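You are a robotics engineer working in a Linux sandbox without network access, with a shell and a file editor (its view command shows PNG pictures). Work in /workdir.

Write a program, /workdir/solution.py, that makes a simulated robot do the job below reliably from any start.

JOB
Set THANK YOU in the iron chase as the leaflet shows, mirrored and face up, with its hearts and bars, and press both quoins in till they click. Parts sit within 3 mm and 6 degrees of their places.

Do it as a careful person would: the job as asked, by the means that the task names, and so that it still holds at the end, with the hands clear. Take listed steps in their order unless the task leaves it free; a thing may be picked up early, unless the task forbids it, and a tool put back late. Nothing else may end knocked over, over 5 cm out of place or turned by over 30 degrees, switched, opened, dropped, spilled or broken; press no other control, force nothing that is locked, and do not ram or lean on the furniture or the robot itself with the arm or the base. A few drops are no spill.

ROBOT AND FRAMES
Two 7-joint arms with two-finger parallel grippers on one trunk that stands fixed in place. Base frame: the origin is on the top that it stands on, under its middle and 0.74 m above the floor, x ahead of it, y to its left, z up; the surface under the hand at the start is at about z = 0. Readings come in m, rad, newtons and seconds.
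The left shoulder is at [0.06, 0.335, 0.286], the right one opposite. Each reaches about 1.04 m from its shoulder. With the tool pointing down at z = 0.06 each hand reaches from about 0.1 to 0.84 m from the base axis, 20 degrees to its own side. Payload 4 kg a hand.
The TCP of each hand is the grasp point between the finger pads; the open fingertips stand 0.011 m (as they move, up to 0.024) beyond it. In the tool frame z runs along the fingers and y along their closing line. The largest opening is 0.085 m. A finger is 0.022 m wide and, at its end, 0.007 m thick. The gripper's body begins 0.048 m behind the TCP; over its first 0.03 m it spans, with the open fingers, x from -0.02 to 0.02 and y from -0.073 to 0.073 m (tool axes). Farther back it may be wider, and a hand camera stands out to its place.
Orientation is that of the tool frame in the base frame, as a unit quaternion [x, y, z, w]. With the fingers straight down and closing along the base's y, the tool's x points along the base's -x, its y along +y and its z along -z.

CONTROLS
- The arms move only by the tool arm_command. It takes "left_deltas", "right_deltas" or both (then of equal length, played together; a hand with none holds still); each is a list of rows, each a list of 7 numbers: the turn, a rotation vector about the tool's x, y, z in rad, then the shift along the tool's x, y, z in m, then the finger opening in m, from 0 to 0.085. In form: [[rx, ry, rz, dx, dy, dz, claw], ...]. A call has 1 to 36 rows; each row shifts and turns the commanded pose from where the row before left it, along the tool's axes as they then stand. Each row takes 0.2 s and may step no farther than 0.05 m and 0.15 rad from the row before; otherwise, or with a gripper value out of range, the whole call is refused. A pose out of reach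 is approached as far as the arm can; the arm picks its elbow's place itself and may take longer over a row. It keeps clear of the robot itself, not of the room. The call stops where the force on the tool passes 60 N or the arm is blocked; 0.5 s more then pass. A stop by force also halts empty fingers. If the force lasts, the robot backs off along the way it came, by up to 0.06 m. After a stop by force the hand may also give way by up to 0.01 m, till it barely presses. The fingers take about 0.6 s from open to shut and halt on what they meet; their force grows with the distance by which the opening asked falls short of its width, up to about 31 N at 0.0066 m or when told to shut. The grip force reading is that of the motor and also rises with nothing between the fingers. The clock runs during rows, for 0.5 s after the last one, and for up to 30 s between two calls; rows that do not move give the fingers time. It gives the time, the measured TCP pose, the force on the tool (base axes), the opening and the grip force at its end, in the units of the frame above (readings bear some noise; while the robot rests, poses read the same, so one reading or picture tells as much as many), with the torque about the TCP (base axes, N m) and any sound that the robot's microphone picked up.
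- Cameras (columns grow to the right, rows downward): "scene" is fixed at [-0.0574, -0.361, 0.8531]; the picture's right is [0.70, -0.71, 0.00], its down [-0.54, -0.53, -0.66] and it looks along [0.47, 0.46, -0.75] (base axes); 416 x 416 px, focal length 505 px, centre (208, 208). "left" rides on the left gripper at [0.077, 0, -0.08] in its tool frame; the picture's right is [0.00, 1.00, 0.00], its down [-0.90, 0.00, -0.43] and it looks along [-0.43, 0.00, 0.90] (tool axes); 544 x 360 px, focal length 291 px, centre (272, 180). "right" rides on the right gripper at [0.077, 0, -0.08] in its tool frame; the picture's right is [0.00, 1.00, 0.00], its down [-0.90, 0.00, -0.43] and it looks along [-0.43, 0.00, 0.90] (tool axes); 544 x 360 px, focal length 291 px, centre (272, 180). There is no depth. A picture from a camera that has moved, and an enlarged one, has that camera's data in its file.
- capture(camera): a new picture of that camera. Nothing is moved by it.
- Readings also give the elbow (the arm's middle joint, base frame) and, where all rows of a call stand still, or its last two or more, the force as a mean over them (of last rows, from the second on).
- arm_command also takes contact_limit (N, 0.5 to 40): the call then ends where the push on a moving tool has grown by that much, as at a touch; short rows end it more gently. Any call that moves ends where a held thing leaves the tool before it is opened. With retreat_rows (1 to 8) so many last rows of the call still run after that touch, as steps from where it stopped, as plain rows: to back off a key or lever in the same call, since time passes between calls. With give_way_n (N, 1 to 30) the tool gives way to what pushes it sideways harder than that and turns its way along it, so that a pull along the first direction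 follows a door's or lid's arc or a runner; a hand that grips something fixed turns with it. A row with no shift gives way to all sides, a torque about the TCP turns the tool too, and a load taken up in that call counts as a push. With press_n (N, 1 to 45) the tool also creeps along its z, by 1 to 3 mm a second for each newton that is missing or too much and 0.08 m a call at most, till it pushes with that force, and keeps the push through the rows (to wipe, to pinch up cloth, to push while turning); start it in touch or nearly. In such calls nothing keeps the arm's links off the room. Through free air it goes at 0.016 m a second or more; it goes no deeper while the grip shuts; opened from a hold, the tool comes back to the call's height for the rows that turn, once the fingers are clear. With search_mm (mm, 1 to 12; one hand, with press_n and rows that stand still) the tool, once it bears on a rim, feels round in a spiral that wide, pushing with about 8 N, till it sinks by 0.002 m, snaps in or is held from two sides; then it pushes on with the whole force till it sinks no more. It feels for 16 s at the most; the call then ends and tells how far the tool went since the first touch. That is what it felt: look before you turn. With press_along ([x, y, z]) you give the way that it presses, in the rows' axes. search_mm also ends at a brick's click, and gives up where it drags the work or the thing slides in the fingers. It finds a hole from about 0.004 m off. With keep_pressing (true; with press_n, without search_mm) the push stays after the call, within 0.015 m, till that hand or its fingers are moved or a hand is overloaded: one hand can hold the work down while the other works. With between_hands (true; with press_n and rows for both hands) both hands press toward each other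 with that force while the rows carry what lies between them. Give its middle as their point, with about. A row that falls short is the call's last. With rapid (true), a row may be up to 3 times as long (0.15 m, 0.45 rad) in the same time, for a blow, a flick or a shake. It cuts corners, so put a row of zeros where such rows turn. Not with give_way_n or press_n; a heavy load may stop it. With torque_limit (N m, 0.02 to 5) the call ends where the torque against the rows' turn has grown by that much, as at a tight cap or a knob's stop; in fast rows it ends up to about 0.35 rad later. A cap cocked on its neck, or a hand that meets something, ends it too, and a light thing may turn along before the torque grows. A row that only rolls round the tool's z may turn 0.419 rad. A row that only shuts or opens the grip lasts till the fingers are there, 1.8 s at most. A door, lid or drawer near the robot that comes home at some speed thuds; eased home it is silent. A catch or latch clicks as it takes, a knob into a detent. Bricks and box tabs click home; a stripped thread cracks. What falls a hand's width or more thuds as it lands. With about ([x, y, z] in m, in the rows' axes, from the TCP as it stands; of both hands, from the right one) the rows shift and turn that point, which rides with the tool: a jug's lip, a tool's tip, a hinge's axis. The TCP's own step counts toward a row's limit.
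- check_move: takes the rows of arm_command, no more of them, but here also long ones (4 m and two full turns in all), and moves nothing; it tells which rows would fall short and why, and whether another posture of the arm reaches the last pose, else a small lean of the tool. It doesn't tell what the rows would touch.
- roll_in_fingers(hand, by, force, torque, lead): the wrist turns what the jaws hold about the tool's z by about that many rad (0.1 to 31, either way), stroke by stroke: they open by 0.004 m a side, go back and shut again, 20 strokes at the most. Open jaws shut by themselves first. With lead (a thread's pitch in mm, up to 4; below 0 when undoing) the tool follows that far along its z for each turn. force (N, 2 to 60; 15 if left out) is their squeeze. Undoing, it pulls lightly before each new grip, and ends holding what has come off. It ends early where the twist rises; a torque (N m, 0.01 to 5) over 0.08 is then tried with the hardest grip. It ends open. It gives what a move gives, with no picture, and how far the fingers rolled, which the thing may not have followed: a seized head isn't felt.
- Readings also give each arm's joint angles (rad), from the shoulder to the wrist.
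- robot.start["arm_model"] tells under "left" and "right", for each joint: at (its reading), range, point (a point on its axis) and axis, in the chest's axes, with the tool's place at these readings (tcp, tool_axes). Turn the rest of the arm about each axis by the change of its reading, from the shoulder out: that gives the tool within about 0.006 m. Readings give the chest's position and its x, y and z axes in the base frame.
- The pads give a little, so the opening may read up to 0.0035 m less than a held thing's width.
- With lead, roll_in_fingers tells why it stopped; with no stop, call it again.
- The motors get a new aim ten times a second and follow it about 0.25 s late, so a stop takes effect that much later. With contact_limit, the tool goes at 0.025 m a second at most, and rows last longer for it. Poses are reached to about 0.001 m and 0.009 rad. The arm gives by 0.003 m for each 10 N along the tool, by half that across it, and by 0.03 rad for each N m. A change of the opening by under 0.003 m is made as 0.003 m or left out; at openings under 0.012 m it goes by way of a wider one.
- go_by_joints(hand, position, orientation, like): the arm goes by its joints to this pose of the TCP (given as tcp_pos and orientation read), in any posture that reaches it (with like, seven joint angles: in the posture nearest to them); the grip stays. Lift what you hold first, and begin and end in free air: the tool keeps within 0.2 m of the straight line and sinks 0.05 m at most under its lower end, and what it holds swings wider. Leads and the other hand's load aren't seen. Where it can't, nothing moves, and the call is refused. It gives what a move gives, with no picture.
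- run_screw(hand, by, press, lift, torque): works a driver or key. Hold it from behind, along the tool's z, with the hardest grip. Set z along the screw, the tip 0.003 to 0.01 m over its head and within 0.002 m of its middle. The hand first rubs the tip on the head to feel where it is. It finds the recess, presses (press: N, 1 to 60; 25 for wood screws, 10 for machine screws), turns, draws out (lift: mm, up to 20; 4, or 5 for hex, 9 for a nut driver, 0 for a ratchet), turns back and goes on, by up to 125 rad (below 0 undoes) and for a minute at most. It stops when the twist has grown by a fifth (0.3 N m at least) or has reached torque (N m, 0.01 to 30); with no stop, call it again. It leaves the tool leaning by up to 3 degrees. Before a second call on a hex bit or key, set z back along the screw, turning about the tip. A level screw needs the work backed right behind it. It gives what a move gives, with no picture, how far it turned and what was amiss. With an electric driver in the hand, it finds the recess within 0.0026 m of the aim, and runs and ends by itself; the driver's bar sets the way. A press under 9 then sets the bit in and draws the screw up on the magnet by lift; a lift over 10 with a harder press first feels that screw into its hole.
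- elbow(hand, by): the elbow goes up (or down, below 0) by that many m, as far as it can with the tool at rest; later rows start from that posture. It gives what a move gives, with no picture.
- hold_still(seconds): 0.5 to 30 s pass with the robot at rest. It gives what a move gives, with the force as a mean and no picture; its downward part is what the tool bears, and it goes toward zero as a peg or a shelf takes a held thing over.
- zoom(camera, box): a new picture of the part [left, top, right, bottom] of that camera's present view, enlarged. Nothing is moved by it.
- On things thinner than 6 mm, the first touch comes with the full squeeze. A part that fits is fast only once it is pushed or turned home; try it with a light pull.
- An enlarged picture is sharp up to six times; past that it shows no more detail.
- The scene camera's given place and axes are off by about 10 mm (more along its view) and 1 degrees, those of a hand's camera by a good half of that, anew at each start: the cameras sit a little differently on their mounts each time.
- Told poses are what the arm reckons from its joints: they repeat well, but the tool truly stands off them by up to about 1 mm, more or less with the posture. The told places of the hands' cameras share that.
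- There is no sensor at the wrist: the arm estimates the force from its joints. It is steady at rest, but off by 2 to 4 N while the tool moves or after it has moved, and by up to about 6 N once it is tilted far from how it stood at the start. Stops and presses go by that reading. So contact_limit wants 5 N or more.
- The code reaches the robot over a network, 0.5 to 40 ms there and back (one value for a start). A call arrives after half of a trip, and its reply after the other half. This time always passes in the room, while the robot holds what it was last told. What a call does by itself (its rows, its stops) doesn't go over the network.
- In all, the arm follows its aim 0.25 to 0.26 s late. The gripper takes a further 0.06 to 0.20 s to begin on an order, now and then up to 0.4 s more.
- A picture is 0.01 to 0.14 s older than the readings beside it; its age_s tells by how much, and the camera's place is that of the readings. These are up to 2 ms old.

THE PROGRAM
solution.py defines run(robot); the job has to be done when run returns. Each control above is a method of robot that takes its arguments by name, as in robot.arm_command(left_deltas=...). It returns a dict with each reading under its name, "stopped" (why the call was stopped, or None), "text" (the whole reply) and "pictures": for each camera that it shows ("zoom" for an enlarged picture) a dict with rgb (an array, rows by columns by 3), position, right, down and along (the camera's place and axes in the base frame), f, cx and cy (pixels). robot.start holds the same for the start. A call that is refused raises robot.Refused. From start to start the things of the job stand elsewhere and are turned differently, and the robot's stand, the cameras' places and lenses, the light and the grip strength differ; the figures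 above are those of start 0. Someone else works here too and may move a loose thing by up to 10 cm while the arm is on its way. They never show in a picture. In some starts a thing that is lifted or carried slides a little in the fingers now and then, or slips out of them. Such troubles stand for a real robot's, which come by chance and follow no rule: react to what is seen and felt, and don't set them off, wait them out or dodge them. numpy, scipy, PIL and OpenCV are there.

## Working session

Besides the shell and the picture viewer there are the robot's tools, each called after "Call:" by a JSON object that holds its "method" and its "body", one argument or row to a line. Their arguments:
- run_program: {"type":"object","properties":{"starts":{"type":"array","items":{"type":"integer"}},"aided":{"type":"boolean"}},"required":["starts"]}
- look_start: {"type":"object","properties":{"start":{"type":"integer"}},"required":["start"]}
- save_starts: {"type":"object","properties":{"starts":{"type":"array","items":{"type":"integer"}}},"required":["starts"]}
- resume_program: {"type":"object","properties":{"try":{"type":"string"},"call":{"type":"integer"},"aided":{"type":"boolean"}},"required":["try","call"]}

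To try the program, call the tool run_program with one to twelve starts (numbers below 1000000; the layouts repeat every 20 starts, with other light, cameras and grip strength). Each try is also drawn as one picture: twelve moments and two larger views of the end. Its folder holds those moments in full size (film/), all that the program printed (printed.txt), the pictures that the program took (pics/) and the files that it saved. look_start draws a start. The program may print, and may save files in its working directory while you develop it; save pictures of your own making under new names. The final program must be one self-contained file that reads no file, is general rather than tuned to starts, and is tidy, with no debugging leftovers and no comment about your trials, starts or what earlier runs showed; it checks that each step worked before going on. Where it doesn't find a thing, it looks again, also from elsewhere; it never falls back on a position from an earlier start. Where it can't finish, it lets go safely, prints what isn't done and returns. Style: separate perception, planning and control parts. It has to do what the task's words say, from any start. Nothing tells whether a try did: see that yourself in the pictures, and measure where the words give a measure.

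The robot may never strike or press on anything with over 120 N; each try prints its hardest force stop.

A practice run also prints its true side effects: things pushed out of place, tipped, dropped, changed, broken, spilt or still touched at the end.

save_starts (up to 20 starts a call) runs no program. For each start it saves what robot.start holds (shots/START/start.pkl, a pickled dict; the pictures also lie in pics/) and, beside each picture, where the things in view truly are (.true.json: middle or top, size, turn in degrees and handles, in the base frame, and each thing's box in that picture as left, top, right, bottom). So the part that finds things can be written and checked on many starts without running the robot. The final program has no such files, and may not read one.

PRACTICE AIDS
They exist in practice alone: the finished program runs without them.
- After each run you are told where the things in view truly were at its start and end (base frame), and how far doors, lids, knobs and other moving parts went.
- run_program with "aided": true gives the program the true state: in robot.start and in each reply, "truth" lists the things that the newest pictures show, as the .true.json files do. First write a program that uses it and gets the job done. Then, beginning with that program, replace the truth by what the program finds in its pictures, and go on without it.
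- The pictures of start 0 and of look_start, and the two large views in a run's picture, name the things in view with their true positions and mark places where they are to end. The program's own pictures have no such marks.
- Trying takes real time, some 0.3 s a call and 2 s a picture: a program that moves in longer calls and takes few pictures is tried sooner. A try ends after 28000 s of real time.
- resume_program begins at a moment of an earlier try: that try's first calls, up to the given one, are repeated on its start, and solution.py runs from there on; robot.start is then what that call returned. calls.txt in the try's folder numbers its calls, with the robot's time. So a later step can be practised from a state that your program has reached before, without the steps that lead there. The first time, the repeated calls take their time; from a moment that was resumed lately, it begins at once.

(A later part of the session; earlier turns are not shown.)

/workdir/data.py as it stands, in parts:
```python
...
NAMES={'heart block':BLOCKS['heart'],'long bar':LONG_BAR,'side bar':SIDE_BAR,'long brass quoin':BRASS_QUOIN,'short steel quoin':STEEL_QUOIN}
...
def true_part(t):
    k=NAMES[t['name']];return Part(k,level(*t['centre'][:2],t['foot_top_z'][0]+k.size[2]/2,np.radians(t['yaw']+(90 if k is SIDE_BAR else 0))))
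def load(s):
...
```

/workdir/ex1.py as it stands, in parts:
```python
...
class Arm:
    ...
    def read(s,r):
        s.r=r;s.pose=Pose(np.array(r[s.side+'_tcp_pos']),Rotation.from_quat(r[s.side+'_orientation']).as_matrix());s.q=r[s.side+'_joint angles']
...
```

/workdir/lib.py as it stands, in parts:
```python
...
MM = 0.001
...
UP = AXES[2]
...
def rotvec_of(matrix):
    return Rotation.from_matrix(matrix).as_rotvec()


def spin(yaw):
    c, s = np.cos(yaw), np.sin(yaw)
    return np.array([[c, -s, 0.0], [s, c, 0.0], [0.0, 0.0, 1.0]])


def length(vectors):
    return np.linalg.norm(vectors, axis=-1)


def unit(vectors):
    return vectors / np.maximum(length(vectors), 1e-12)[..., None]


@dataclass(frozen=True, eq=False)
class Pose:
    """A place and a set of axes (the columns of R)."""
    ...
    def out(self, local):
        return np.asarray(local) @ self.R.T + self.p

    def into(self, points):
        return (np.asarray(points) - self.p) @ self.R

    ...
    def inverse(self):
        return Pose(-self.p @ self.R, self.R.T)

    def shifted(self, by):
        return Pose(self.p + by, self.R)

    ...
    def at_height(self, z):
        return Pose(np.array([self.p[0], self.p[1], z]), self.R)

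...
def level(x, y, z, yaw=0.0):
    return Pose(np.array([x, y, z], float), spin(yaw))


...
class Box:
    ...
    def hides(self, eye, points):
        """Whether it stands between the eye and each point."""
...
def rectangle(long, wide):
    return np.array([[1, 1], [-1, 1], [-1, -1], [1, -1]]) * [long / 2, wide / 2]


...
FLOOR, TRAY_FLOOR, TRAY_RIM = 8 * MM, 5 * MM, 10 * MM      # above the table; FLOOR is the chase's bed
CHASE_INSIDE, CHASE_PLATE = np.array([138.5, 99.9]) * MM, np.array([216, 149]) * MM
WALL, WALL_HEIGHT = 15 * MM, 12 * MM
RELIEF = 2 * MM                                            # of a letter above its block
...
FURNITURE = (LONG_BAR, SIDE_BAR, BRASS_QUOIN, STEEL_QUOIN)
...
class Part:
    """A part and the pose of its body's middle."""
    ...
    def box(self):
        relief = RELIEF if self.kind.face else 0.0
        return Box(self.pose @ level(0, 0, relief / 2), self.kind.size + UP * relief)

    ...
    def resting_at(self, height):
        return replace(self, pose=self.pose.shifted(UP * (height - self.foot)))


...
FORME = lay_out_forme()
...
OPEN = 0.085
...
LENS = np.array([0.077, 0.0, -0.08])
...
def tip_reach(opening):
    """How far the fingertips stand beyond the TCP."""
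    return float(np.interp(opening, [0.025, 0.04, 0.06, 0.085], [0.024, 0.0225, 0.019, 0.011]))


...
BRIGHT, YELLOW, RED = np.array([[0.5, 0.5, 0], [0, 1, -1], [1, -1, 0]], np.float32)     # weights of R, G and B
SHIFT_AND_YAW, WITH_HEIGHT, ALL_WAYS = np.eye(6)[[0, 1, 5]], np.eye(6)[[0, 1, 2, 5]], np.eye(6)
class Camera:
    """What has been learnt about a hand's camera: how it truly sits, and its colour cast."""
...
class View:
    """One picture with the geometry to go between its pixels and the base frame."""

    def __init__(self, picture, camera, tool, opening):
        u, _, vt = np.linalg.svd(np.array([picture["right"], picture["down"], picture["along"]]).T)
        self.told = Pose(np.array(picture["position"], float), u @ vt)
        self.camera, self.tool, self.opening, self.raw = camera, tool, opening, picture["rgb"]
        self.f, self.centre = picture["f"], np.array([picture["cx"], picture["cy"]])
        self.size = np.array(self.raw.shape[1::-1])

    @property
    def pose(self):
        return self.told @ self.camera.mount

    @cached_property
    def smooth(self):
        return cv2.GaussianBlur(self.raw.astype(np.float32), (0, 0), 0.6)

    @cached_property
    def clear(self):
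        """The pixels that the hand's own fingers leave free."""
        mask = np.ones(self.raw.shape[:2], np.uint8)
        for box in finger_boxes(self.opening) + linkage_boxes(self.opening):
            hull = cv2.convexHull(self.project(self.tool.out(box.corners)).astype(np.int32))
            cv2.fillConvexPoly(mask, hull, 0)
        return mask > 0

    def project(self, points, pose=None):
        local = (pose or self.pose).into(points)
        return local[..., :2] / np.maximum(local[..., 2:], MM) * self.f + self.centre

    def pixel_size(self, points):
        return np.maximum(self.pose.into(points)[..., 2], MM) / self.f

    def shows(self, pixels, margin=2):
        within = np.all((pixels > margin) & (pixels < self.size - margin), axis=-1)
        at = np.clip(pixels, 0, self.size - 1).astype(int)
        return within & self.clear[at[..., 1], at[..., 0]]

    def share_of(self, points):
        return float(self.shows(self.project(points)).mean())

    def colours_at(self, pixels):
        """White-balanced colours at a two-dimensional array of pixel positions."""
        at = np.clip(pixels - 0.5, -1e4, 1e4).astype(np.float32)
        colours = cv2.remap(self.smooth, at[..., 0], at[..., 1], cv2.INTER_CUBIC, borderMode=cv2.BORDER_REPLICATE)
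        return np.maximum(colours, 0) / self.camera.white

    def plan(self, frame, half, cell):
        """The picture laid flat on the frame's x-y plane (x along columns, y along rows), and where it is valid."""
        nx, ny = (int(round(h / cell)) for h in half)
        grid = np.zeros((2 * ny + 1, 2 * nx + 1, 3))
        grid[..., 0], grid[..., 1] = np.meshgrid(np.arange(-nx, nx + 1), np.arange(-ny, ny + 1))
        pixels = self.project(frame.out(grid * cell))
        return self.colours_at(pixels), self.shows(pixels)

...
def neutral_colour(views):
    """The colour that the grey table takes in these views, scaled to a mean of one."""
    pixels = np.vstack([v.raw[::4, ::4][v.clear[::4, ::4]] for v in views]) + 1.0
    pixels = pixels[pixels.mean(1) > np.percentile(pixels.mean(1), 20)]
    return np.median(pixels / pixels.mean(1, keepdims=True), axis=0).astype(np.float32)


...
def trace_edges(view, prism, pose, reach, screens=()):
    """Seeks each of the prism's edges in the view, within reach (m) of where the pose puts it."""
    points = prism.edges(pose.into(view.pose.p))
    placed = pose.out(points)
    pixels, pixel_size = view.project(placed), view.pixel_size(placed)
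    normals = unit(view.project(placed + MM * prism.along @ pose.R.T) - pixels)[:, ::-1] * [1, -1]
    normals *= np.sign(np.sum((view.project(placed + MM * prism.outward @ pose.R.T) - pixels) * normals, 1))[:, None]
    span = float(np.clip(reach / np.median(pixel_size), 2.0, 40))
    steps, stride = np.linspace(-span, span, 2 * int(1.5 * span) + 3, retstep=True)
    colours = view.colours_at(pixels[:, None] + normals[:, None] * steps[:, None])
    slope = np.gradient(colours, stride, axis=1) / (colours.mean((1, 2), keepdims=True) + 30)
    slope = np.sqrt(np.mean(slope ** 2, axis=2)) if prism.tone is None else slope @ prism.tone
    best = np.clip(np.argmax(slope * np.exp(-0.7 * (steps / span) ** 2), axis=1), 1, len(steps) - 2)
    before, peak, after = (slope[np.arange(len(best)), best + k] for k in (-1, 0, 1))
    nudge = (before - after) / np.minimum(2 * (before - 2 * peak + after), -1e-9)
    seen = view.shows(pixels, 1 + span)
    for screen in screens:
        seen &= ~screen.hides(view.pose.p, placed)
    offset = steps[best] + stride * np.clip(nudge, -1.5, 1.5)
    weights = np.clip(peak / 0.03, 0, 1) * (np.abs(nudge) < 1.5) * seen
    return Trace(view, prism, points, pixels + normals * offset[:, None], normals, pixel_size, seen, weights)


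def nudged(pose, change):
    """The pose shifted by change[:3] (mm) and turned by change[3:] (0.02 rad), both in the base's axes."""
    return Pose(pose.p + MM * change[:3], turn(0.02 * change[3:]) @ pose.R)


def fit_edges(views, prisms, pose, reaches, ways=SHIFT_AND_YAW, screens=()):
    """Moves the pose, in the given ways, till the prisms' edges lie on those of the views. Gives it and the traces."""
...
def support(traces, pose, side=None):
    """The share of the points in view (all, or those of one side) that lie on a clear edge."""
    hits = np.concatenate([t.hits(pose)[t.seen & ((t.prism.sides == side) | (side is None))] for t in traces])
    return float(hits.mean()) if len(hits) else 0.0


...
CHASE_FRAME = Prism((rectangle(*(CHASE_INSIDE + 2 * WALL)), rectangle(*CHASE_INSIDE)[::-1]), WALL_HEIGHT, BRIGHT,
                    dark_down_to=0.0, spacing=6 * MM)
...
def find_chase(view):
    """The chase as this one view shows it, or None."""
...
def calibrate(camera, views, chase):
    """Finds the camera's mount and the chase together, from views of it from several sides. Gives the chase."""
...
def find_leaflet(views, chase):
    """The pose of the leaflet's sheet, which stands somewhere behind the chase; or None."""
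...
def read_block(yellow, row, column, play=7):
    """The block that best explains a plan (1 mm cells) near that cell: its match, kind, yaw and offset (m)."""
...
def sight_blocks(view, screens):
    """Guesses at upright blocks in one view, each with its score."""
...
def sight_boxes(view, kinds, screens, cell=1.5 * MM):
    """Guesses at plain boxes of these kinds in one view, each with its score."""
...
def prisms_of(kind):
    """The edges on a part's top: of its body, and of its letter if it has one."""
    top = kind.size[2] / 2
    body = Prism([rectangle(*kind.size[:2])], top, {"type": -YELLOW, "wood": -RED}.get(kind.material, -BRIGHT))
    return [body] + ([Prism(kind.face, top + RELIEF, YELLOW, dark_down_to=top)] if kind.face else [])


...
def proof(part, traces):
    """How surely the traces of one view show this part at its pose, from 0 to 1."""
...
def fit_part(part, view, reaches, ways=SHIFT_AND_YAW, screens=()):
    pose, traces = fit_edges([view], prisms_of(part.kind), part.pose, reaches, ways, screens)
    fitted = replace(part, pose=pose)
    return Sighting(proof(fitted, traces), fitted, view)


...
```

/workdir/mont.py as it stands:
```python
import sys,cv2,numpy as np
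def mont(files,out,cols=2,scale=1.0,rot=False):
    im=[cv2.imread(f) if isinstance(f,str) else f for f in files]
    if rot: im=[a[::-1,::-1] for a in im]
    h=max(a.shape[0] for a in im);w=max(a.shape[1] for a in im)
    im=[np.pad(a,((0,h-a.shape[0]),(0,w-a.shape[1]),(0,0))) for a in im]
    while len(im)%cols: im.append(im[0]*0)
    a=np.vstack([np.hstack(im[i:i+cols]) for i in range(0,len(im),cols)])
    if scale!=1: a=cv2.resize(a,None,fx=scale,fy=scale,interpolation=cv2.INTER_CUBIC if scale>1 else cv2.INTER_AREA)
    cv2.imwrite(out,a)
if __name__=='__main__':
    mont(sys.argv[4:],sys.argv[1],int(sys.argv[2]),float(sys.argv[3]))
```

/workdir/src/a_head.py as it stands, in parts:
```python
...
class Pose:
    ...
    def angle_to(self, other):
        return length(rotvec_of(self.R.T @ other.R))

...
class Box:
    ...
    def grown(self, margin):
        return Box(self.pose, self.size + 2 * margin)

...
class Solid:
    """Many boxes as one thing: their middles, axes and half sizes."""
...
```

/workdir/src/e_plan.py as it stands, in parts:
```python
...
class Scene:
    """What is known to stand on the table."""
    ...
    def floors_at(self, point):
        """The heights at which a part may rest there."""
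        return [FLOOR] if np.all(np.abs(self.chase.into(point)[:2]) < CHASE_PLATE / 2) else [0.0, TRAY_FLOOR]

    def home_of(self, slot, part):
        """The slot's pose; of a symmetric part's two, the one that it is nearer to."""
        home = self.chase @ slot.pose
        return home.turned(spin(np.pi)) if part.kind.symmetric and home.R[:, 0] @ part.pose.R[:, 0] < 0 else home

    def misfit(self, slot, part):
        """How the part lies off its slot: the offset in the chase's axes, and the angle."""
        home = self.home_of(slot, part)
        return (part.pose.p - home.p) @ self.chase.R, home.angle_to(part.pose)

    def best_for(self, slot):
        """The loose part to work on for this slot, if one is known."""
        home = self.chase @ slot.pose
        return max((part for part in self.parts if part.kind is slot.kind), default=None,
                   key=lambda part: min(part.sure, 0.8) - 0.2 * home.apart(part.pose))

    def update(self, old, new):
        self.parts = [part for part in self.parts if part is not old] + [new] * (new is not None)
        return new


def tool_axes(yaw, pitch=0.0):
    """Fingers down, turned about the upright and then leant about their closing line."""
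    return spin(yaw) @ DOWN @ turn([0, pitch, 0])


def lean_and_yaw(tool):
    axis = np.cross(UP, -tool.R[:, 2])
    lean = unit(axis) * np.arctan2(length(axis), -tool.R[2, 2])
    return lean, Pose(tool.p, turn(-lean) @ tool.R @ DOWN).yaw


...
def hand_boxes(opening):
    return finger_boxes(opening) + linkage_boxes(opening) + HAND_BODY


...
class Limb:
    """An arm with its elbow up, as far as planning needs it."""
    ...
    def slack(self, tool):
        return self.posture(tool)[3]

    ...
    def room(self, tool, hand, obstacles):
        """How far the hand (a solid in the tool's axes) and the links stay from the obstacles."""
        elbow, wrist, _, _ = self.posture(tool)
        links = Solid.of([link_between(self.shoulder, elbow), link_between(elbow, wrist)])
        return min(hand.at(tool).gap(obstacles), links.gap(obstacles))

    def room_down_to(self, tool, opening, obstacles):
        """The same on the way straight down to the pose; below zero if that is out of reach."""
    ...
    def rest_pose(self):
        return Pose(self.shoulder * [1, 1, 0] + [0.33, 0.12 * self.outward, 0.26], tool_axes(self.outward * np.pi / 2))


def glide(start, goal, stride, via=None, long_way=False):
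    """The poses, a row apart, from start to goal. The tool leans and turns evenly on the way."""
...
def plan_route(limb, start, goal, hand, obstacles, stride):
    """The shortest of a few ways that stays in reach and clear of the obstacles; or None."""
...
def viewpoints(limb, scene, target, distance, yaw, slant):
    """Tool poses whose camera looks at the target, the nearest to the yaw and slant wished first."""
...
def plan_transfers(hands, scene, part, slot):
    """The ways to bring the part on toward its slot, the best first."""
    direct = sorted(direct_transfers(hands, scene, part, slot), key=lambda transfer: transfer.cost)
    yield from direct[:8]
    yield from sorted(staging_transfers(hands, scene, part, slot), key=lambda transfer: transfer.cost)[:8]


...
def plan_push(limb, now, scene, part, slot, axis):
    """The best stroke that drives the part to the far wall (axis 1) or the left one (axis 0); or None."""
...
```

```bash
cd /workdir && python3 - <<'E'
s=open('src/c_vision.py').read()
s=s.replace('''    def __init__(self, picture, camera, tool, opening):
        u, _, vt = np.linalg.svd(np.array([picture["right"], picture["down"], picture["along"]]).T)
        self.told = Pose(np.array(picture["position"], float), u @ vt)
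''','''    def __init__(self, picture, camera, tool, opening, datum=level(0, 0, 0)):
        u, _, vt = np.linalg.svd(np.array([picture["right"], picture["down"], picture["along"]]).T)
        self.told = datum @ Pose(np.array(picture["position"], float), u @ vt)
''')
s=s.replace('''    @cached_property
    def smooth(self):
        return cv2.GaussianBlur(self.raw.astype(np.float32), (0, 0), 0.6)

''','''    def blurred(self, sigma):
        sigma = max(round(sigma * 2) / 2, 0.6)
        if sigma not in self.copies:
            self.copies[sigma] = cv2.GaussianBlur(self.raw.astype(np.float32), (0, 0), sigma)
        return self.copies[sigma]

''')
s=s.replace('''        self.size = np.array(self.raw.shape[1::-1])
''','''        self.size, self.copies = np.array(self.raw.shape[1::-1]), {}
''')
s=s.replace('''    def colours_at(self, pixels):''','''    def colours_at(self, pixels, sigma=0.0):''')
s=s.replace('''cv2.remap(self.smooth, at[..., 0], at[..., 1], cv2.INTER_CUBIC, borderMode=cv2.BORDER_REPLICATE)''','''cv2.remap(self.blurred(sigma), at[..., 0], at[..., 1], cv2.INTER_CUBIC, None, cv2.BORDER_REPLICATE)''')
s=s.replace('''        return self.colours_at(pixels), self.shows(pixels)''','''        return self.colours_at(pixels, 0.4 * cell / self.pixel_size(frame.p)), self.shows(pixels)''')
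s=s.replace('''    span = float(np.clip(reach / np.median(pixel_size), 2.0, 40))
    steps, stride = np.linspace(-span, span, 2 * int(1.5 * span) + 3, retstep=True)
    colours = view.colours_at(pixels[:, None] + normals[:, None] * steps[:, None])
    slope = np.gradient(colours, stride, axis=1) / (colours.mean((1, 2), keepdims=True) + 30)''','''    grain = max(0.3 * MM / np.median(pixel_size), 1.0)
    span = float(np.clip(reach / np.median(pixel_size), 2 * grain, 60))
    steps, stride = np.linspace(-span, span, 2 * int(1.5 * span / grain) + 3, retstep=True)
    colours = view.colours_at(pixels[:, None] + normals[:, None] * steps[:, None], 0.6 * grain)
    slope = np.gradient(colours, stride / grain, axis=1) / (colours.mean((1, 2), keepdims=True) + 30)''')
open('src/c_vision.py','w').write(s)

s=open('src/d_find.py').read()
i=s.index('@dataclass(frozen=True, eq=False)\nclass Sighting')
s=s[:i]+'''def fit_part(part, views, reaches, ways=SHIFT_AND_YAW, screens=()):
    """The part moved in those ways till it fits the views, and with the sureness that they give it."""
    prisms = prisms_of(part.kind)
    pose, traces = fit_edges(views, prisms, part.pose, reaches, ways, screens)
    proofs = [proof(part.at(pose), traces[k:k + len(prisms)]) for k in range(0, len(traces), len(prisms))]
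    return Part(part.kind, pose, float(np.mean(proofs)))


def surest(parts):
    return max(parts, key=lambda part: part.sure)


def overlap(a, b):
    return min(a.box.distance(b.pose.p), b.box.distance(a.pose.p)) < 2 * MM


def guess_parts(view, screens):
    """Guesses at the upright parts in a wide view, the likeliest first."""
    guesses = (*sight_blocks(view, screens), *sight_boxes(view, FURNITURE, screens))
    return [part for _, part in sorted(guesses, key=lambda guess: -guess[0]) if view.share_of(part.box.corners) > 0.7]


def slid_to(part, view, foot):
    """The part moved along the line of sight to its top, till it rests at that height."""
    ray = part.pose.out(UP * part.kind.size[2] / 2) - view.pose.p
    return part.at(part.pose.shifted(ray * (foot - part.foot) / ray[2]))


def examine(guess, view):
    """What a close view shows where the guess lies. A block's letter is read anew."""
    options = [guess]
    if guess.kind.face:
        frame = level(*guess.pose.out(UP * (guess.kind.size[2] + RELIEF) / 2))
        _, kind, yaw, offset = read_block(view.plan(frame, (0.03, 0.03), MM)[0] @ YELLOW, 30, 30)
        options += [Part(kind, level(*guess.pose.p + np.r_[offset, 0], yaw + flip)) for flip in (0, np.pi)]
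    return surest(fit_part(option, [view], (4, 2.5, 1.5, 0.8)) for option in options)


def locate(guess, views, floors):
    """The same from two close views, which give the height too."""
    part = fit_part(examine(guess, views[-1]), views, (3, 1.5, 0.8), WITH_HEIGHT)
    floor = min(floors, key=lambda height: abs(height - part.foot))
    return fit_part(slid_to(part, views[-1], floor), views, (0.8,)) if abs(floor - part.foot) < 2.5 * MM else part


def see_held(part, view):
    """The part between the fingers, which may have slid or turned along their pads."""
    x, y, z = view.tool.R.T
    ways = np.array([[*x, 0, 0, 0], [*y, 0, 0, 0], [*z, 0, 0, 0], [0, 0, 0, *y]])
    best = fit_part(part, [view], (2.5, 1.5, 0.8, 0.8), ways)
    for slide, sink, tip in product((0, -4, 4, -8, 8), (0, 4), (0, -8, 8)):
        if best.sure < 0.75:
            guess = part.at(nudged(part.pose, np.array([slide, 0, sink, tip]) @ ways))
            best = surest([best, fit_part(guess, [view], (2.5, 1.5, 0.8, 0.8), ways)])
    return best


def see_in_chase(parts, view, chase):
    """The parts as a view of the chase shows them, measured against the chase in that same view."""
    screens = [part.box for part in parts]
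    seen, traces = fit_edges([view], [CHASE_FRAME], chase, (2, 1, 0.8), screens=screens)
    seen = seen if support(traces, seen) > 0.5 else chase
    fits = [fit_part(part.at(seen @ chase.inverse() @ part.pose), [view], (2.5, 1.5, 0.8)) for part in parts]
    return [part.at(chase @ seen.inverse() @ part.pose) for part in fits]


def is_bare(views, spot, radius, screens):
    """Whether the nearest view that shows all the ground round the spot shows no edge on it."""
    corners = spot.out(np.c_[rectangle(2 * radius, 2 * radius), np.zeros(4)])
    for view in sorted(views, key=lambda view: length(view.pose.p - spot.p)):
        if view.share_of(corners) == 1 and not any(screen.hides(view.pose.p, corners).any() for screen in screens):
            colours, valid = view.plan(spot, (radius, radius), 2 * MM)
            flat = cv2.blur(np.log(colours + 15), (2, 2))
            return valid.all() and np.hypot(*np.gradient(flat, axis=(0, 1))).max() < 0.05
    return False
'''
open('src/d_find.py','w').write(s)
E
cat > src/f_control.py <<'E'


# ================================================================ control

MOST_ROWS = 36
SWIFT, CARRYING, CAREFUL, FEELING = 0.04, 0.025, 0.012, 0.003       # m a row


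class Trouble(Exception):
    """A step did not go as planned."""


class Arm:
    """One arm: it follows lists of poses, grips, and takes pictures."""

    def __init__(self, robot, side):
        self.robot, self.side, self.camera = robot, side, Camera()
        self.limb = Limb(side, np.r_[robot.start["arm_model"][side]["point"][0][:2], robot.start["chest position"][2]])
        self.datum = level(0, 0, 0)         # takes the arm's own reckoning to the frame that both arms share
        self.note(robot.start)
        self.aim, self.opening = self.pose, OPEN
        self.held = None                    # the part in the fingers, with its pose in the tool's axes
        self.first_view = self.view_of(robot.start["pictures"][side])

    def note(self, reply):
        axes = Rotation.from_quat(reply[self.side + "_orientation"]).as_matrix()
        self.pose = self.datum @ Pose(np.array(reply[self.side + "_tcp_pos"]), axes)
        self.width = reply[self.side + "_gripper_width"]
        self.stopped, self.heard = reply.get("stopped"), reply.get("heard")

    def set_datum(self, datum):
        change = datum @ self.datum.inverse()
        self.datum, self.pose, self.aim = datum, change @ self.pose, change @ self.aim

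    @property
    def solid(self):
        return Solid.of(hand_boxes(round(self.width, 3)) + ([self.held.box] if self.held else []))

    def rows(self, poses):
        return [np.round([*rotvec_of(a.R.T @ b.R), *a.into(b.p), self.opening], 7).tolist()
                for a, b in zip([self.aim] + poses, poses)]

    def run(self, poses, **options):
        """Sends the rows for these poses. Gives whether the tool came to the last one."""
        rows = self.rows(poses)
        for first in range(0, len(rows), MOST_ROWS):
            self.note(self.robot.arm_command(**{self.side + "_deltas": rows[first:first + MOST_ROWS]}, **options))
            aim = poses[first:first + MOST_ROWS][-1]
            if self.stopped or length(self.pose.p - aim.p) > 4 * MM or self.pose.angle_to(aim) > 0.04:
                self.aim = self.pose
                return False
        self.aim = poses[-1]
        return True

    def can_follow(self, poses):
        """Whether the robot itself finds all these poses in reach, one after the other."""
        step = -(-len(poses) // MOST_ROWS)
        reply = self.robot.check_move(**{self.side + "_deltas": self.rows(poses[::-step][::-1])})
        return "every row is in reach" in reply["text"]

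    def follow(self, poses):
        if not self.run(poses + poses[-1:]):
            raise Trouble(f"the {self.side} arm did not arrive ({self.stopped or 'out of reach'})")

    def line(self, goal, stride):
        return glide(self.aim, goal, stride)

    def move(self, goal, stride=CAREFUL):
        self.follow(self.line(goal, stride))

    def feel(self, goal, limit=5.0, stride=FEELING):
        """Goes toward the goal till the tool meets something. Gives how far from it the tool stays."""
        self.run(self.line(goal, stride), contact_limit=limit)
        return length(self.pose.p - goal.p)

    def set_fingers(self, opening):
        if opening != self.opening:
            self.opening = opening
            self.run([self.aim] * 2)

    def view_of(self, picture):
        return View(picture, self.camera, self.pose, self.width, self.datum)

    def look(self):
        return self.view_of(self.robot.capture(camera=self.side)["pictures"][self.side])

    def look_at(self, box, margin):
        """An enlarged picture of the box and that much round it."""
        size = self.first_view.size
        lens = self.pose @ self.first_view.tool.inverse() @ self.first_view.pose
        pixels = np.clip(self.first_view.project(box.grown(margin).corners, lens), 0, size)
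        span = size * np.clip(np.max(np.ptp(pixels, axis=0) / size), 1 / 6, 1)
        corner = np.clip((pixels.min(0) + pixels.max(0) - span) / 2, 0, size - span)
        reply = self.robot.zoom(camera=self.side, box=[*corner.tolist(), *(corner + span).tolist()])
        return self.view_of(reply["pictures"]["zoom"])
E
cat > src/g_job.py <<'E'


# ================================================================ the job

SURE = 0.62                     # a part counts as seen from here on
CARRY_HEIGHT = 0.042            # of a held part's foot: just over everything that lies about
IN_PLACE, TOLERATED = (1.3 * MM, np.radians(2.5)), (3 * MM, np.radians(6))
TRIES = 14
SURVEY = [(0.14, 0.1), (0.38, 0.12), (0.55, 0.32), (0.33, 0.3), (0.42, 0.48), (0.16, 0.5)]
SECOND_SURVEY = [(0.26, 0.02), (0.44, 0.02), (0.44, 0.24), (0.64, 0.4), (0.5, 0.58), (0.28, 0.58), (0.05, 0.54),
                 (0.26, 0.4), (0.22, 0.2), (0.04, 0.17)]


class Job:
    def __init__(self, robot):
        self.arms = [Arm(robot, side) for side in ("left", "right")]
        self.scene = Scene([arm.limb.shoulder for arm in self.arms])
        self.arm = self.arms[0]         # the one at work; the other is at rest
        self.locked = []

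    # ---------------------------------------------------------------- getting about

    def route_to(self, goal, but=None):
        arm, obstacles = self.arm, self.scene.obstacles(but)
        return plan_route(arm.limb, arm.aim, goal, arm.solid, obstacles, CARRYING if arm.held else SWIFT)

    def go(self, goal):
        path = self.route_to(goal)
        if not path:
            raise Trouble("no clear way")
        self.arm.follow(path)

    def use(self, limb):
        """Takes this arm into use, once the other is out of its way."""
        if limb is not self.arm.limb:
            self.go(self.arm.limb.rest_pose)
            self.arm = next(arm for arm in self.arms if arm.limb is limb)
        return self.arm

    def hands(self):
        """For each limb: where its tool is, and what it costs to change over to it."""
        return {arm.limb: (arm.aim, 0.0 if arm is self.arm else 0.6) for arm in self.arms}

    def face(self, target, distance, yaw=None, slant=0.0):
        """Points the working arm's camera at the target. Gives whether it could."""
        yaw = lean_and_yaw(self.arm.aim)[1] if yaw is None else yaw
        for tool in islice(viewpoints(self.arm.limb, self.scene, target, distance, yaw, slant), 4):
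            path = self.route_to(tool)
            if path and self.arm.can_follow(path):
                self.arm.follow(path)
                return True
        return False

    def rise(self):
        """Lifts the empty hand straight up, clear of all that lies about."""
        self.arm.move(self.arm.aim.at_height(max(self.arm.aim.p[2], CARRY_HEIGHT + 0.04)))

    # ---------------------------------------------------------------- looking round

    def prepare(self):
        """Finds the chase and the leaflet, calibrates both cameras on the chase and takes stock of the parts."""
        self.arm = self.arms[1]
        self.go(self.arm.limb.rest_pose.shifted([0.05, 0, 0.06]))
        self.arm = self.arms[0]
        self.find_fixtures()
        for arm in self.arms:
            self.use(arm.limb)
            self.calibrate_camera()
        for arm in self.arms[::-1]:
            self.use(arm.limb)
            for x, y in SURVEY:
                self.scan(np.array([x, y * arm.limb.outward, 0]), 0.33)

    def find_fixtures(self):
        scene, views = self.scene, [arm.first_view for arm in self.arms]
        for x, y in ((0.36, 0.03), (0.42, -0.1), (0.4, 0.12), (0.3, -0.1), (0.45, 0.0), (0.3, 0.05)):
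            if self.face(np.array([x, y, 0]), 0.42, np.pi / 2, 0.15):
                views.append(self.arm.look())
                scene.chase = scene.chase or find_chase(views[-1])
                if scene.chase and len(views) > 3:
                    scene.leaflet = find_leaflet(views, scene.chase)
                    if scene.leaflet:
                        return
        raise Trouble("the chase or the leaflet was not found")

    def calibrate_camera(self):
        arm, scene, views = self.arm, self.scene, []
        for attempt in range(3):
            for yaw, slant, aside in ((1.0, 0.2, 0.1), (1.6, 0.5, 0), (1.6, 0, -0.1), (3.1, 0.15, 0.08), (4.4, 0.3, -0.06),
                                      (2.4, 0.0, 0)):
                yaw = arm.limb.outward * (yaw + 0.3 * attempt)
                if self.face(scene.chase.p + spin(yaw) @ [0, aside, 0], 0.25 + 0.02 * attempt, yaw, slant):
                    views.append(arm.look())
            arm.camera.white = neutral_colour(views)
            chase = calibrate(arm.camera, views, scene.chase)
            if chase:
                if arm is self.arms[0]:
                    scene.chase = chase
                arm.set_datum(scene.chase @ chase.inverse())
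                return
        raise Trouble(f"the {arm.side} camera could not be calibrated")

    def scan(self, target, distance, yaw=None):
        """Looks at the table round the target and adds the parts that are new."""
        scene = self.scene
        if not self.face(target, distance, self.arm.limb.outward * np.pi / 2 if yaw is None else yaw):
            return
        wide, close_looks = self.arm.look(), []
        scene.views.append(wide)
        for guess in guess_parts(wide, scene.screens):
            guess = slid_to(guess, wide, np.mean(scene.floors_at(guess.pose.p)))
            if any(overlap(guess, part) for part in [p for p in scene.parts if p.sure > 0.8] + [*scene.filled.values()]):
                continue
            if not guess.kind.face and fit_part(guess, [wide], (4, 2.5, 1.5)).sure < 0.45:
                continue
            close = next((view for view in close_looks if view.share_of(guess.box.grown(6 * MM).corners) == 1), None)
            if not close:
                close_looks.append(close := self.arm.look_at(guess.box, 0.025))
            part = examine(guess, close)
            rivals = [other for other in scene.parts if overlap(part, other)]
            if part.sure > max([SURE] + [rival.sure for rival in rivals]):
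                scene.parts = [other for other in scene.parts if other not in rivals] + [part]

    def search(self, slot, around):
        """Looks for the slot's part: first where it was last known, then over the whole table."""
        places = [] if around is None else [(around * [1, 1, 0], 0.24, yaw) for yaw in (None, np.pi)]
        places += [(np.array([x, side * y, 0]), 0.28, None) for side in (1, -1) for x, y in SECOND_SURVEY]
        for target, distance, yaw in places:
            if target[1] * self.arm.limb.outward < -0.12:
                self.use(next(arm.limb for arm in self.arms if arm is not self.arm))
            self.arm.set_fingers(OPEN)
            self.scan(target, distance, yaw)
            if self.scene.best_for(slot):
                return
        raise Trouble("it was not found")

    def look_before_taking(self, part, pick):
        """Brings the hand over the part, seeing it from two sides on the way. Gives the part as it is now."""
        arm, hover, views = self.use(pick.limb), pick.tool.shifted(UP * HOVER), []
        arm.set_fingers(pick.opening)
        asides = [hover.shifted(hover.R[:, 1] * side * 0.055 + UP * 0.015) for side in (1, -1)]
        asides = [pose for pose in asides if arm.limb.slack(pose) > 0
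                  and arm.limb.room(pose, arm.solid, self.scene.obstacles()) > 0.01]
        for pose in sorted(asides, key=arm.aim.apart)[:1] + [hover]:
            self.go(pose)
            views.append(arm.look_at(part.box, 0.012))
        seen = locate(part, views, self.scene.floors_at(part.pose.p))
        if seen.sure < SURE:
            self.scene.update(part, None)
            raise Trouble("it is not where it was")
        return self.scene.update(part, seen)

    def inspect(self, parts):
        """The parts as a look into the chase shows them."""
        scene = self.scene
        if not self.face(scene.chase.p, 0.2, slant=0.1):
            raise Trouble("no view of the chase")
        view = self.arm.look_at(Box(scene.chase, np.r_[CHASE_INSIDE + 2 * WALL, 0]), 0.004)
        return see_in_chase(parts, view, scene.chase)

    # ---------------------------------------------------------------- moving parts

    def choose_transfer(self, part, slot):
        for transfer in plan_transfers(self.hands(), self.scene, part, slot):
            return transfer
        raise Trouble("no way to take it")

    def take(self, part, pick):
        arm = self.arm
        arm.set_fingers(pick.opening)
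        arm.move(pick.tool.shifted(UP * 0.022))
        if arm.feel(pick.tool, 7.0) > 2.5 * MM:
            raise Trouble("the fingers met something on their way down")
        arm.set_fingers(max(pick.width - 0.012, 0.0))
        if not -3.5 * MM < arm.width - pick.width < 1.5 * MM:
            arm.set_fingers(pick.opening)
            raise Trouble("the grip missed")
        arm.held = part.at(arm.pose.inverse() @ part.pose)
        self.scene.update(part, None)

    def check_hold(self, width):
        """Makes sure that the part is still held, and measures how it sits in the fingers."""
        arm = self.arm
        if arm.width < width - 3.5 * MM:
            raise Trouble("it slipped out")
        expected = arm.held.at(arm.pose @ arm.held.pose)
        seen = see_held(expected, arm.look_at(expected.box, 0.008))
        if seen.sure > 0.5:
            arm.held = seen.at(arm.pose.inverse() @ seen.pose)

    def tool_for(self, target):
        return target @ self.arm.held.pose.inverse()

    def carry_over(self, target, width):
        arm = self.arm
        arm.move(arm.aim.shifted(UP * (CARRY_HEIGHT - arm.held.at(arm.aim @ arm.held.pose).foot)))
        self.go(self.tool_for(arm.held.at(target).resting_at(CARRY_HEIGHT).pose))
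        self.check_hold(width)

    def set_down(self, target, width):
        """Lowers the held part till it rests, and lets go. Gives the part as it is left."""
        arm, tool = self.arm, self.tool_for(target)
        arm.move(tool.shifted(UP * 0.025))
        arm.feel(tool.shifted(UP * -3 * MM))
        part, arm.held = arm.held.at(target), None
        arm.set_fingers(width + 4 * MM)
        arm.move(arm.aim.shifted(UP * 0.03))
        return self.scene.update(None, part)

    def transfer(self, part, slot):
        """Takes the part and sets it down at its slot, or at a spot on the way there."""
        plan = self.choose_transfer(part, slot)
        for _ in range(3):
            part = self.look_before_taking(part, plan.pick)
            if part.kind is not slot.kind:
                return None
            plan = self.choose_transfer(part, slot)
            if plan.pick.limb is self.arm.limb and self.arm.aim.angle_to(plan.pick.tool) < 0.25:
                break
        else:
            raise Trouble("no steady plan")
        self.go(plan.pick.tool.shifted(UP * HOVER))
        self.take(part, plan.pick)
        self.carry_over(plan.target, plan.pick.width)
        return self.set_down(plan.target, plan.pick.width)

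    def push_home(self, part, slot):
        """Pushes the part against what lies beyond it, then against what lies to its left. Gives whether it could."""
        arm, pushed = self.arm, False
        for axis in (1, 0):
            offset, angle = self.scene.misfit(slot, part)
            if offset[axis] * (1 - 2 * axis) < 0.7 * MM and (angle < IN_PLACE[1] or pushed):
                continue
            push = plan_push(arm.limb, arm.aim, self.scene, part, slot, axis)
            if not push:
                continue
            above = push.start.at_height(FLOOR + 0.03 + tip_reach(0))
            arm.set_fingers(0.0)
            self.go(above)
            if arm.feel(push.start, 7.0) < 2.5 * MM:
                arm.feel(push.end)
                part, pushed = self.scene.update(part, push.moved), True
            back = arm.aim.shifted(3 * MM * unit(push.start.p - push.end.p) * pushed)
            arm.follow([back] + glide(back, back.at_height(above.p[2]), CAREFUL))
        return pushed

    # ---------------------------------------------------------------- the steps

    def at_its_slot(self, part, slot):
        offset, angle = self.scene.misfit(slot, part)
        if part.kind.slotted:
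            return length(offset) < 2.5 * MM and angle < 0.1
        return -4 * MM < offset[0] < 0.022 and -0.016 < offset[1] < 4 * MM and abs(offset[2]) < 3 * MM and angle < 0.3

    def fits(self, part, slot, limits):
        offset, angle = self.scene.misfit(slot, part)
        return length(offset[:2]) < limits[0] and angle < limits[1]

    def seat(self, part, slot):
        """Pushes a part that stands at its slot home, and looks. Gives whether it is in place."""
        scene = self.scene
        for attempt in range(3):
            pushed = not part.kind.slotted and self.push_home(part, slot)
            part = scene.best_for(slot)
            *others, seen = self.inspect([*scene.filled.values(), part])
            if seen.sure < 0.5:
                scene.update(part, None)
                raise Trouble("it is not seen in the chase")
            part = scene.update(part, seen)
            if self.fits(part, slot, IN_PLACE) or (attempt or not pushed) and self.fits(part, slot, (2 * MM, 0.07)):
                scene.update(part, None)
                scene.filled[slot] = part.at(scene.home_of(slot, part))
                return True
            if not self.at_its_slot(part, slot) or attempt and not pushed:
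                break
        return False

    def fill(self, slot):
        """Works on the slot till a look shows its part in place."""
        scene, last_known, take_again = self.scene, None, False
        for _ in range(TRIES):
            try:
                if not scene.best_for(slot):
                    self.search(slot, last_known)
                part = scene.best_for(slot)
                last_known = part.pose.p
                if take_again or not self.at_its_slot(part, slot):
                    part = self.transfer(part, slot)
                take_again = False
                if part and self.at_its_slot(part, slot):
                    last_known = part.pose.p
                    if self.seat(part, slot):
                        return
                    take_again = True
            except Trouble as trouble:
                print(f"{slot.kind.name}: {trouble}")
                if self.arm.held:
                    last_known, self.arm.held = self.arm.pose.p, None
                self.rise()
        raise Trouble(f"the {slot.kind.name} could not be set")

    def lock(self, slot):
        """Presses the slot's quoin down with the shut fingertips till it clicks."""
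        arm, home = self.arm, self.scene.chase @ slot.pose
        tops = [Pose(home.p + UP * (slot.kind.size[2] / 2 + tip_reach(0)), tool_axes(home.yaw + quarter * np.pi / 2))
                for quarter in range(4)]
        tops = [top for top in tops if arm.limb.room_down_to(top, 0.0, self.scene.obstacles(self.scene.filled[slot])) > 0]
        top = min(tops, key=lambda top: arm.aim.angle_to(top))
        arm.set_fingers(0.0)
        self.go(top.shifted(UP * 0.02))
        for force in (22, 30, 38):
            arm.move(top.shifted(UP * 5 * MM))
            arm.feel(top.shifted(UP * -0.015), force, 2 * MM)
            if arm.heard:
                self.locked.append(slot)
                break
        arm.move(top.shifted(UP * 0.03))

    def work(self):
        self.prepare()
        for slot in FORME:
            self.fill(slot)
        for slot in FORME:
            if slot.kind.slotted:
                self.lock(slot)
        self.inspect(list(self.scene.filled.values()))
        self.go(self.arm.limb.rest_pose)


def run(robot):
    job = Job(robot)
    try:
        job.work()
    except Trouble as trouble:
        print(f"Not done: {trouble}.")
E
cat build.sh; ./build.sh; python3 -c "
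from lib import *
print(LENS.R.round(2))
import pickle
st=pickle.load(open('shots/0/start.pkl','rb'));print(st.keys());print(st['arm_model']['left'])
"
```

```text
#!/bin/bash
cd /workdir; cat src/*.py > lib.py
[[ 0.   -0.9  -0.43]
 [ 1.    0.    0.  ]
 [ 0.   -0.43  0.9 ]]
dict_keys(['stopped', 'text', 'time', 'left_tcp_pos', 'left_orientation', 'left_contact_force', 'left_torque', 'left_gripper_width', 'left_gripper_force', 'left_joint angles', 'left_elbow', 'right_tcp_pos', 'right_orientation', 'right_contact_force', 'right_torque', 'right_gripper_width', 'right_gripper_force', 'right_joint angles', 'right_elbow', 'chest position', 'chest axes', 'pictures', 'arm_model'])
{'at': [-0.0452, 0.20333, -0.50073, 1.55073, 0.09774, 1.41337, 2.67943], 'range': [[-3.05433, 3.05433], [-2.19911, 2.19911], [-3.05433, 3.05433], [0.03491, 2.53073], [-3.05433, 3.05433], [-2.04204, 2.04204], [-3.05433, 3.05433]], 'point': [[0.06, 0.33, -0.1283], [0.0598, 0.3354, 0.0], [0.1019, 0.3437, 0.2061], [0.1416, 0.3398, 0.4127], [0.3231, 0.2423, 0.3806], [0.4166, 0.1955, 0.3639], [0.4164, 0.1953, 0.1964]], 'axis': [[0.0, 0.0, -1.0], [-0.0451, 0.999, 0.0], [0.2017, 0.0091, 0.9794], [0.4301, 0.8976, -0.0969], [0.8839, -0.4405, -0.1574], [0.446, 0.8951, -0.0005], [-0.0007, -0.0002, -1.0]], 'slides': [False, False, False, False, False, False, False], 'tcp': [0.4163, 0.1953, 0.0544], 'tool_axes': [[-1.0, 0.0002, 0.0007], [0.0002, 1.0, -0.0002], [-0.0007, -0.0002, -1.0]]}
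```

```bash
cd /workdir && cat > p1.py <<'E'
from data import *
import sys,time
for s in map(int,sys.argv[1:]):
    d=load(s);limbs=[Limb('left',np.array([.06,.33,.286])),Limb('right',np.array([.06,-.33,.286]))]
    sc=Scene([l.shoulder for l in limbs]);sc.chase=d['chase']['left'];sc.leaflet=find_leaflet(d['Z']+d['S'][4::6],sc.chase);sc.views=d['S']
    sc.parts=[true_part(t) for t in d['truth'] if t['name'] in NAMES]
    now={l:l.rest_pose for l in limbs};cur=limbs[0];out=[];t0=time.time()
    print(s,'max behind leaflet',max(p.pose.p[0] for p in sc.parts)-sc.leaflet.p[0])
    for slot in FORME:
        for k in range(3):
            part=sc.best_for(slot)
            if not part: out.append('NOPART '+slot.kind.name);break
            hands={l:(now[l],0 if l is cur else .6) for l in limbs}
            T=next(plan_transfers(hands,sc,part,slot),None)
            if not T: out.append(f'NOPLAN {slot.kind.name} {part.pose.p}');break
            l=T.pick.limb
            if l is not cur: now[cur]=cur.rest_pose;cur=l
            hover=T.pick.tool.shifted(UP*HOVER);hand=Solid.of(hand_boxes(T.pick.opening))
            r1=plan_route(l,now[l],hover,hand,sc.obstacles(),.04)
            held=part.at(T.pick.tool.inverse()@part.pose);sc.update(part,None)
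            a=T.pick.tool.shifted(UP*(CARRY_HEIGHT-part.foot));b=part.at(T.target).resting_at(CARRY_HEIGHT).pose@held.pose.inverse()
            r2=plan_route(l,a,b,Solid.of(hand_boxes(T.pick.width)+[held.box]),sc.obstacles(),.025)
            part=sc.update(None,part.at(T.target));now[l]=b;pu=''
            if T.final and not part.kind.slotted:
                for ax in(1,0):
                    P=plan_push(l,now[l],sc,part,slot,ax)
                    if P: pu+=' %.0f'%np.degrees(now[l].angle_to(P.start));now[l]=P.start.shifted(UP*.025);part=sc.update(part,P.moved)
                    else: pu+=' NOPUSH'
            out.append(f"{slot.kind.name[:6]}:{l.side[0]}{'' if T.final else ' STAGE '+str(T.target.p[:2])} c{T.cost:.1f} ln{np.degrees(length(lean_and_yaw(T.pick.tool)[0])):.0f} r{len(r1) if r1 else 'NONE'}/{len(r2) if r2 else 'NONE'}{pu}")
            if T.final: sc.update(part,None);sc.filled[slot]=part;break
    print('  t %.0f'%(time.time()-t0),' | '.join(out))
E
export OMP_NUM_THREADS=1; (python3 p1.py 0 1 2 3 4 > v/o1 2>&1 & python3 p1.py 5 6 7 8 9 > v/o2 2>&1; wait); cat v/o1 v/o2
```

```text
Traceback (most recent call last):
  File "/workdir/p1.py", line 4, in <module>
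    d=load(s);limbs=[Limb('left',np.array([.06,.33,.286])),Limb('right',np.array([.06,-.33,.286]))]
  File "/workdir/data.py", line 17, in load
    S=[mkview(p,C[h]) for h,p,q in D['survey']];T=[mkview(p,C[h]) for h,p in D['tiles']];K=[mkview(p,C[h]) for h,p in D['cal']]
       ~~~~~~^^^^^^^^
  File "/workdir/data.py", line 8, in mkview
    v=View(p,cam,None,opening);v.tool=v.told@MOUNT.inverse();return v
                                             ~~~~~~~~~~~~~^^
  File "/workdir/lib.py", line 64, in inverse
    return Pose(-self.p @ self.R, self.R.T)
                ^^^^^^^
TypeError: bad operand type for unary -: 'Pose'
Traceback (most recent call last):
  File "/workdir/p1.py", line 4, in <module>
    d=load(s);limbs=[Limb('left',np.array([.06,.33,.286])),Limb('right',np.array([.06,-.33,.286]))]
  File "/workdir/data.py", line 17, in load
    S=[mkview(p,C[h]) for h,p,q in D['survey']];T=[mkview(p,C[h]) for h,p in D['tiles']];K=[mkview(p,C[h]) for h,p in D['cal']]
       ~~~~~~^^^^^^^^
  File "/workdir/data.py", line 8, in mkview
    v=View(p,cam,None,opening);v.tool=v.told@MOUNT.inverse();return v
                                             ~~~~~~~~~~~~~^^
  File "/workdir/lib.py", line 64, in inverse
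    return Pose(-self.p @ self.R, self.R.T)
                ^^^^^^^
TypeError: bad operand type for unary -: 'Pose'
```

```bash
cd /workdir && sed -i 's/^MOUNT=.*/MOUNT=LENS/' data.py; export OMP_NUM_THREADS=1; (python3 p1.py 0 1 2 3 4 > v/o1 2>&1 & python3 p1.py 5 6 7 8 9 > v/o2 2>&1; wait); cat v/o1 v/o2
```

```text
0 max behind leaflet 0.04323399302626596
  t 9 K:l c0.7 ln10 r11/8 10 0 | N:l c0.9 ln10 r11/18 10 0 | A:l c1.0 ln0 r19/19 0 0 | H:l c0.4 ln0 r5/24 0 0 | T:r c1.0 ln0 r18/31 0 0 | long b:r c0.5 ln0 r21/8 0 90 | heart:r c0.3 ln0 r16/12 0 0 | U:r c0.2 ln0 r9/9 0 0 | O:r c0.5 ln0 r4/6 0 0 | Y:r c0.9 ln10 r16/16 10 0 | heart:l c0.9 ln0 r16/21 0 0 | long b:l c0.4 ln0 r4/24 0 90 | side b:l c0.7 ln0 r7/12 0 90 | brass :l c0.2 ln0 r9/9 | steel :l c0.5 ln0 r30/18
1 max behind leaflet -0.05491115640631583
  t 9 K:l c0.7 ln0 r11/14 0 0 | N:r c0.8 ln0 r16/8 0 0 | A:l c0.7 ln0 r9/19 0 0 | H:r c1.1 ln0 r19/18 0 0 | T:r STAGE [ 0.21 -0.06] c5.9 ln20 r11/24 | T:r c0.4 ln0 r12/7 0 0 | long b:l c1.0 ln0 r18/24 0 90 | heart:l c0.2 ln0 r10/12 0 0 | U:r c0.8 ln0 r18/13 0 0 | O:l c0.8 ln0 r6/16 0 0 | Y:r c0.7 ln0 r19/12 0 0 | heart:l c1.6 ln10 r21/21 10 0 | long b:r c1.1 ln0 r12/15 0 90 | side b:r c0.8 ln0 r4/9 0 90 | brass :r c0.4 ln0 r16/16 | steel :l c0.8 ln0 r19/12
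2 max behind leaflet -0.05950276820186162
  t 8 K:l c0.2 ln0 r16/16 0 0 | N:l c0.3 ln0 r19/19 0 0 | A:l c2.1 ln30 r15/17 30 0 | H:l c0.1 ln0 r4/6 0 0 | T:l c0.2 ln0 r5/8 0 0 | long b:l c0.2 ln0 r8/8 0 90 | heart:r c1.0 ln0 r17/24 0 0 | U:l c0.8 ln0 r13/13 0 0 | O:l c0.2 ln0 r13/20 0 0 | Y:l c0.1 ln0 r5/6 0 0 | heart:r c1.7 ln10 r20/15 10 0 | long b:r c0.5 ln0 r11/11 0 90 | side b:r c0.7 ln0 r15/13 0 90 | brass :r c0.2 ln0 r6/6 | steel :l c0.8 ln0 r18/11
3 max behind leaflet -0.015371369805918467
  t 10 K:l c0.1 ln0 r9/5 0 0 | N:r c0.7 ln0 r16/8 0 0 | A:l c0.9 ln0 r19/19 0 0 | H:l c0.7 ln0 r10/19 0 0 | T:l c0.6 ln0 r19/10 0 0 | long b:l c0.6 ln0 r13/37 0 90 | heart:l c0.8 ln0 r29/17 0 0 | U:l c1.2 ln0 r9/12 0 0 | O:l c0.2 ln0 r11/17 0 0 | Y:l c0.4 ln0 r4/24 90 0 | NOPLAN heart [0.07 0.24 0.01] | long b:r c1.8 ln10 r9/15 10 90 | side b:r c0.9 ln0 r25/14 0 90 | brass :r c0.6 ln0 r5/5 | steel :l c1.0 ln0 r19/15
4 max behind leaflet 0.012259143211763579
  t 11 K:l c0.7 ln0 r26/26 0 0 | N:r c1.1 ln0 r19/11 0 0 | A:r c0.3 ln0 r9/14 0 0 | H:r c0.4 ln0 r15/15 0 0 | T:r c0.2 ln0 r10/10 0 0 | long b:r c0.2 ln0 r4/6 0 90 | heart:r c2.2 ln10 r14/12 10 0 | U:l STAGE [0.45 0.21] c5.7 ln10 r24/24 | U:l c0.2 ln0 r12/12 0 0 | O:l c0.3 ln0 r9/13 0 0 | Y:r c1.0 ln0 r16/21 0 0 | heart:l c0.8 ln0 r13/21 0 0 | long b:l c0.1 ln0 r6/9 0 90 | side b:l STAGE [ 0.18 -0.06] c4.8 ln10 r14/14 | side b:l c0.8 ln0 r12/9 0 90 | brass :r c0.8 ln0 r5/19 | steel :r c0.1 ln0 r11/11
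5 max behind leaflet 0.023363775271114773
  t 11 K:r c0.7 ln0 r19/13 0 0 | N:r c0.2 ln0 r11/11 0 0 | A:r c0.4 ln0 r15/15 0 0 | H:r c0.1 ln0 r5/8 0 0 | T:r c0.0 ln0 r7/10 0 0 | long b:l c0.8 ln0 r17/15 0 90 | heart:l c1.2 ln0 r31/20 0 0 | U:l c0.9 ln10 r19/21 10 0 | O:l c0.1 ln0 r4/6 0 0 | Y:l c0.1 ln0 r13/20 0 0 | heart:l c0.1 ln0 r9/14 0 0 | long b:l c0.6 ln0 r6/19 0 90 | side b:l c0.7 ln0 r5/8 0 90 | brass :l c0.4 ln0 r18/18 | steel :l c0.1 ln0 r2/11
6 max behind leaflet -0.04641340585480491
  t 13 K:l c0.0 ln0 r11/6 0 0 | N:l c0.1 ln0 r6/6 0 0 | A:l STAGE [ 0.45 -0.21] c5.4 ln10 r25/23 | A:l c0.2 ln0 r12/8 0 0 | H:l c0.1 ln0 r12/18 0 0 | T:l c0.5 ln0 r11/34 0 0 | long b:l c0.2 ln0 r31/10 0 90 | heart:l c0.5 ln0 r18/8 0 0 | U:l c0.4 ln0 r6/20 0 0 | O:l c0.5 ln0 r40/16 0 0 | Y:l c0.1 ln0 r4/5 0 0 | heart:l c0.1 ln0 r12/19 0 0 | long b:r c1.2 ln0 r17/18 0 90 | side b:r c0.7 ln0 r13/13 0 90 | brass :r STAGE [ 0.21 -0.21] c6.8 ln40 r30/20 | brass :l c0.9 ln0 r18/10 | steel :l c0.1 ln0 r8/9
7 max behind leaflet -0.03791975899662037
  t 9 K:l c3.2 ln40 r12/17 40 0 | N:l c0.2 ln0 r12/14 0 0 | A:r c0.9 ln0 r17/14 0 0 | H:r c0.1 ln0 r7/8 0 0 | T:l c1.3 ln0 r12/20 0 0 | long b:l c0.4 ln0 r3/22 0 90 | heart:l c0.3 ln0 r24/14 0 0 | U:l c1.7 ln0 r3/23 90 0 | O:l c0.2 ln0 r6/16 0 0 | Y:l c0.5 ln0 r13/20 90 0 | heart:l c0.3 ln0 r23/21 0 0 | long b:l c0.5 ln0 r19/19 0 90 | side b:l c0.8 ln0 r3/14 0 90 | brass :l c0.3 ln0 r15/15 | steel :r c0.9 ln0 r19/19
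8 max behind leaflet -0.08876366714681194
  t 10 K:l c0.4 ln0 r10/24 0 0 | N:l c0.2 ln0 r29/9 0 0 | A:l c0.7 ln0 r12/12 0 0 | H:l c0.0 ln0 r4/6 0 0 | T:l c0.6 ln0 r12/18 0 0 | long b:l c0.8 ln0 r4/5 0 90 | heart:l c0.1 ln0 r11/11 0 0 | U:l c0.1 ln0 r6/6 0 0 | O:l c0.7 ln10 r10/10 10 0 | Y:l c0.2 ln0 r12/12 0 0 | heart:r c0.7 ln0 r18/14 0 0 | long b:r c0.1 ln0 r7/11 0 90 | side b:r c1.0 ln0 r12/5 0 90 | brass :r c0.3 ln0 r4/24 | steel :r c0.2 ln0 r23/11
9 max behind leaflet 0.057929785815713675
  t 11 K:l c1.9 ln10 r25/26 10 0 | N:l c2.1 ln30 rNONE/NONE 30 0 | A:r c0.8 ln0 r18/9 0 0 | H:l c1.4 ln10 r17/12 10 0 | T:l c0.5 ln0 r28/28 0 0 | long b:l c0.2 ln0 r12/12 0 90 | heart:l c0.8 ln0 r32/20 0 0 | U:l c1.8 ln10 r26/18 90 0 | O:l c0.4 ln0 r6/6 0 0 | Y:l STAGE [0.27 0.18] c6.7 ln40 r14/11 | Y:r c0.7 ln0 r17/9 0 0 | heart:r STAGE [0.27 0.18] c4.8 ln10 r12/9 | heart:r c0.2 ln0 r2/10 0 0 | NOPLAN long bar [ 0.02 -0.16  0.01] | side b:r c1.1 ln0 r11/12 0 90 | brass :r c0.3 ln0 r11/21 | steel :r c0.7 ln0 r10/6
```

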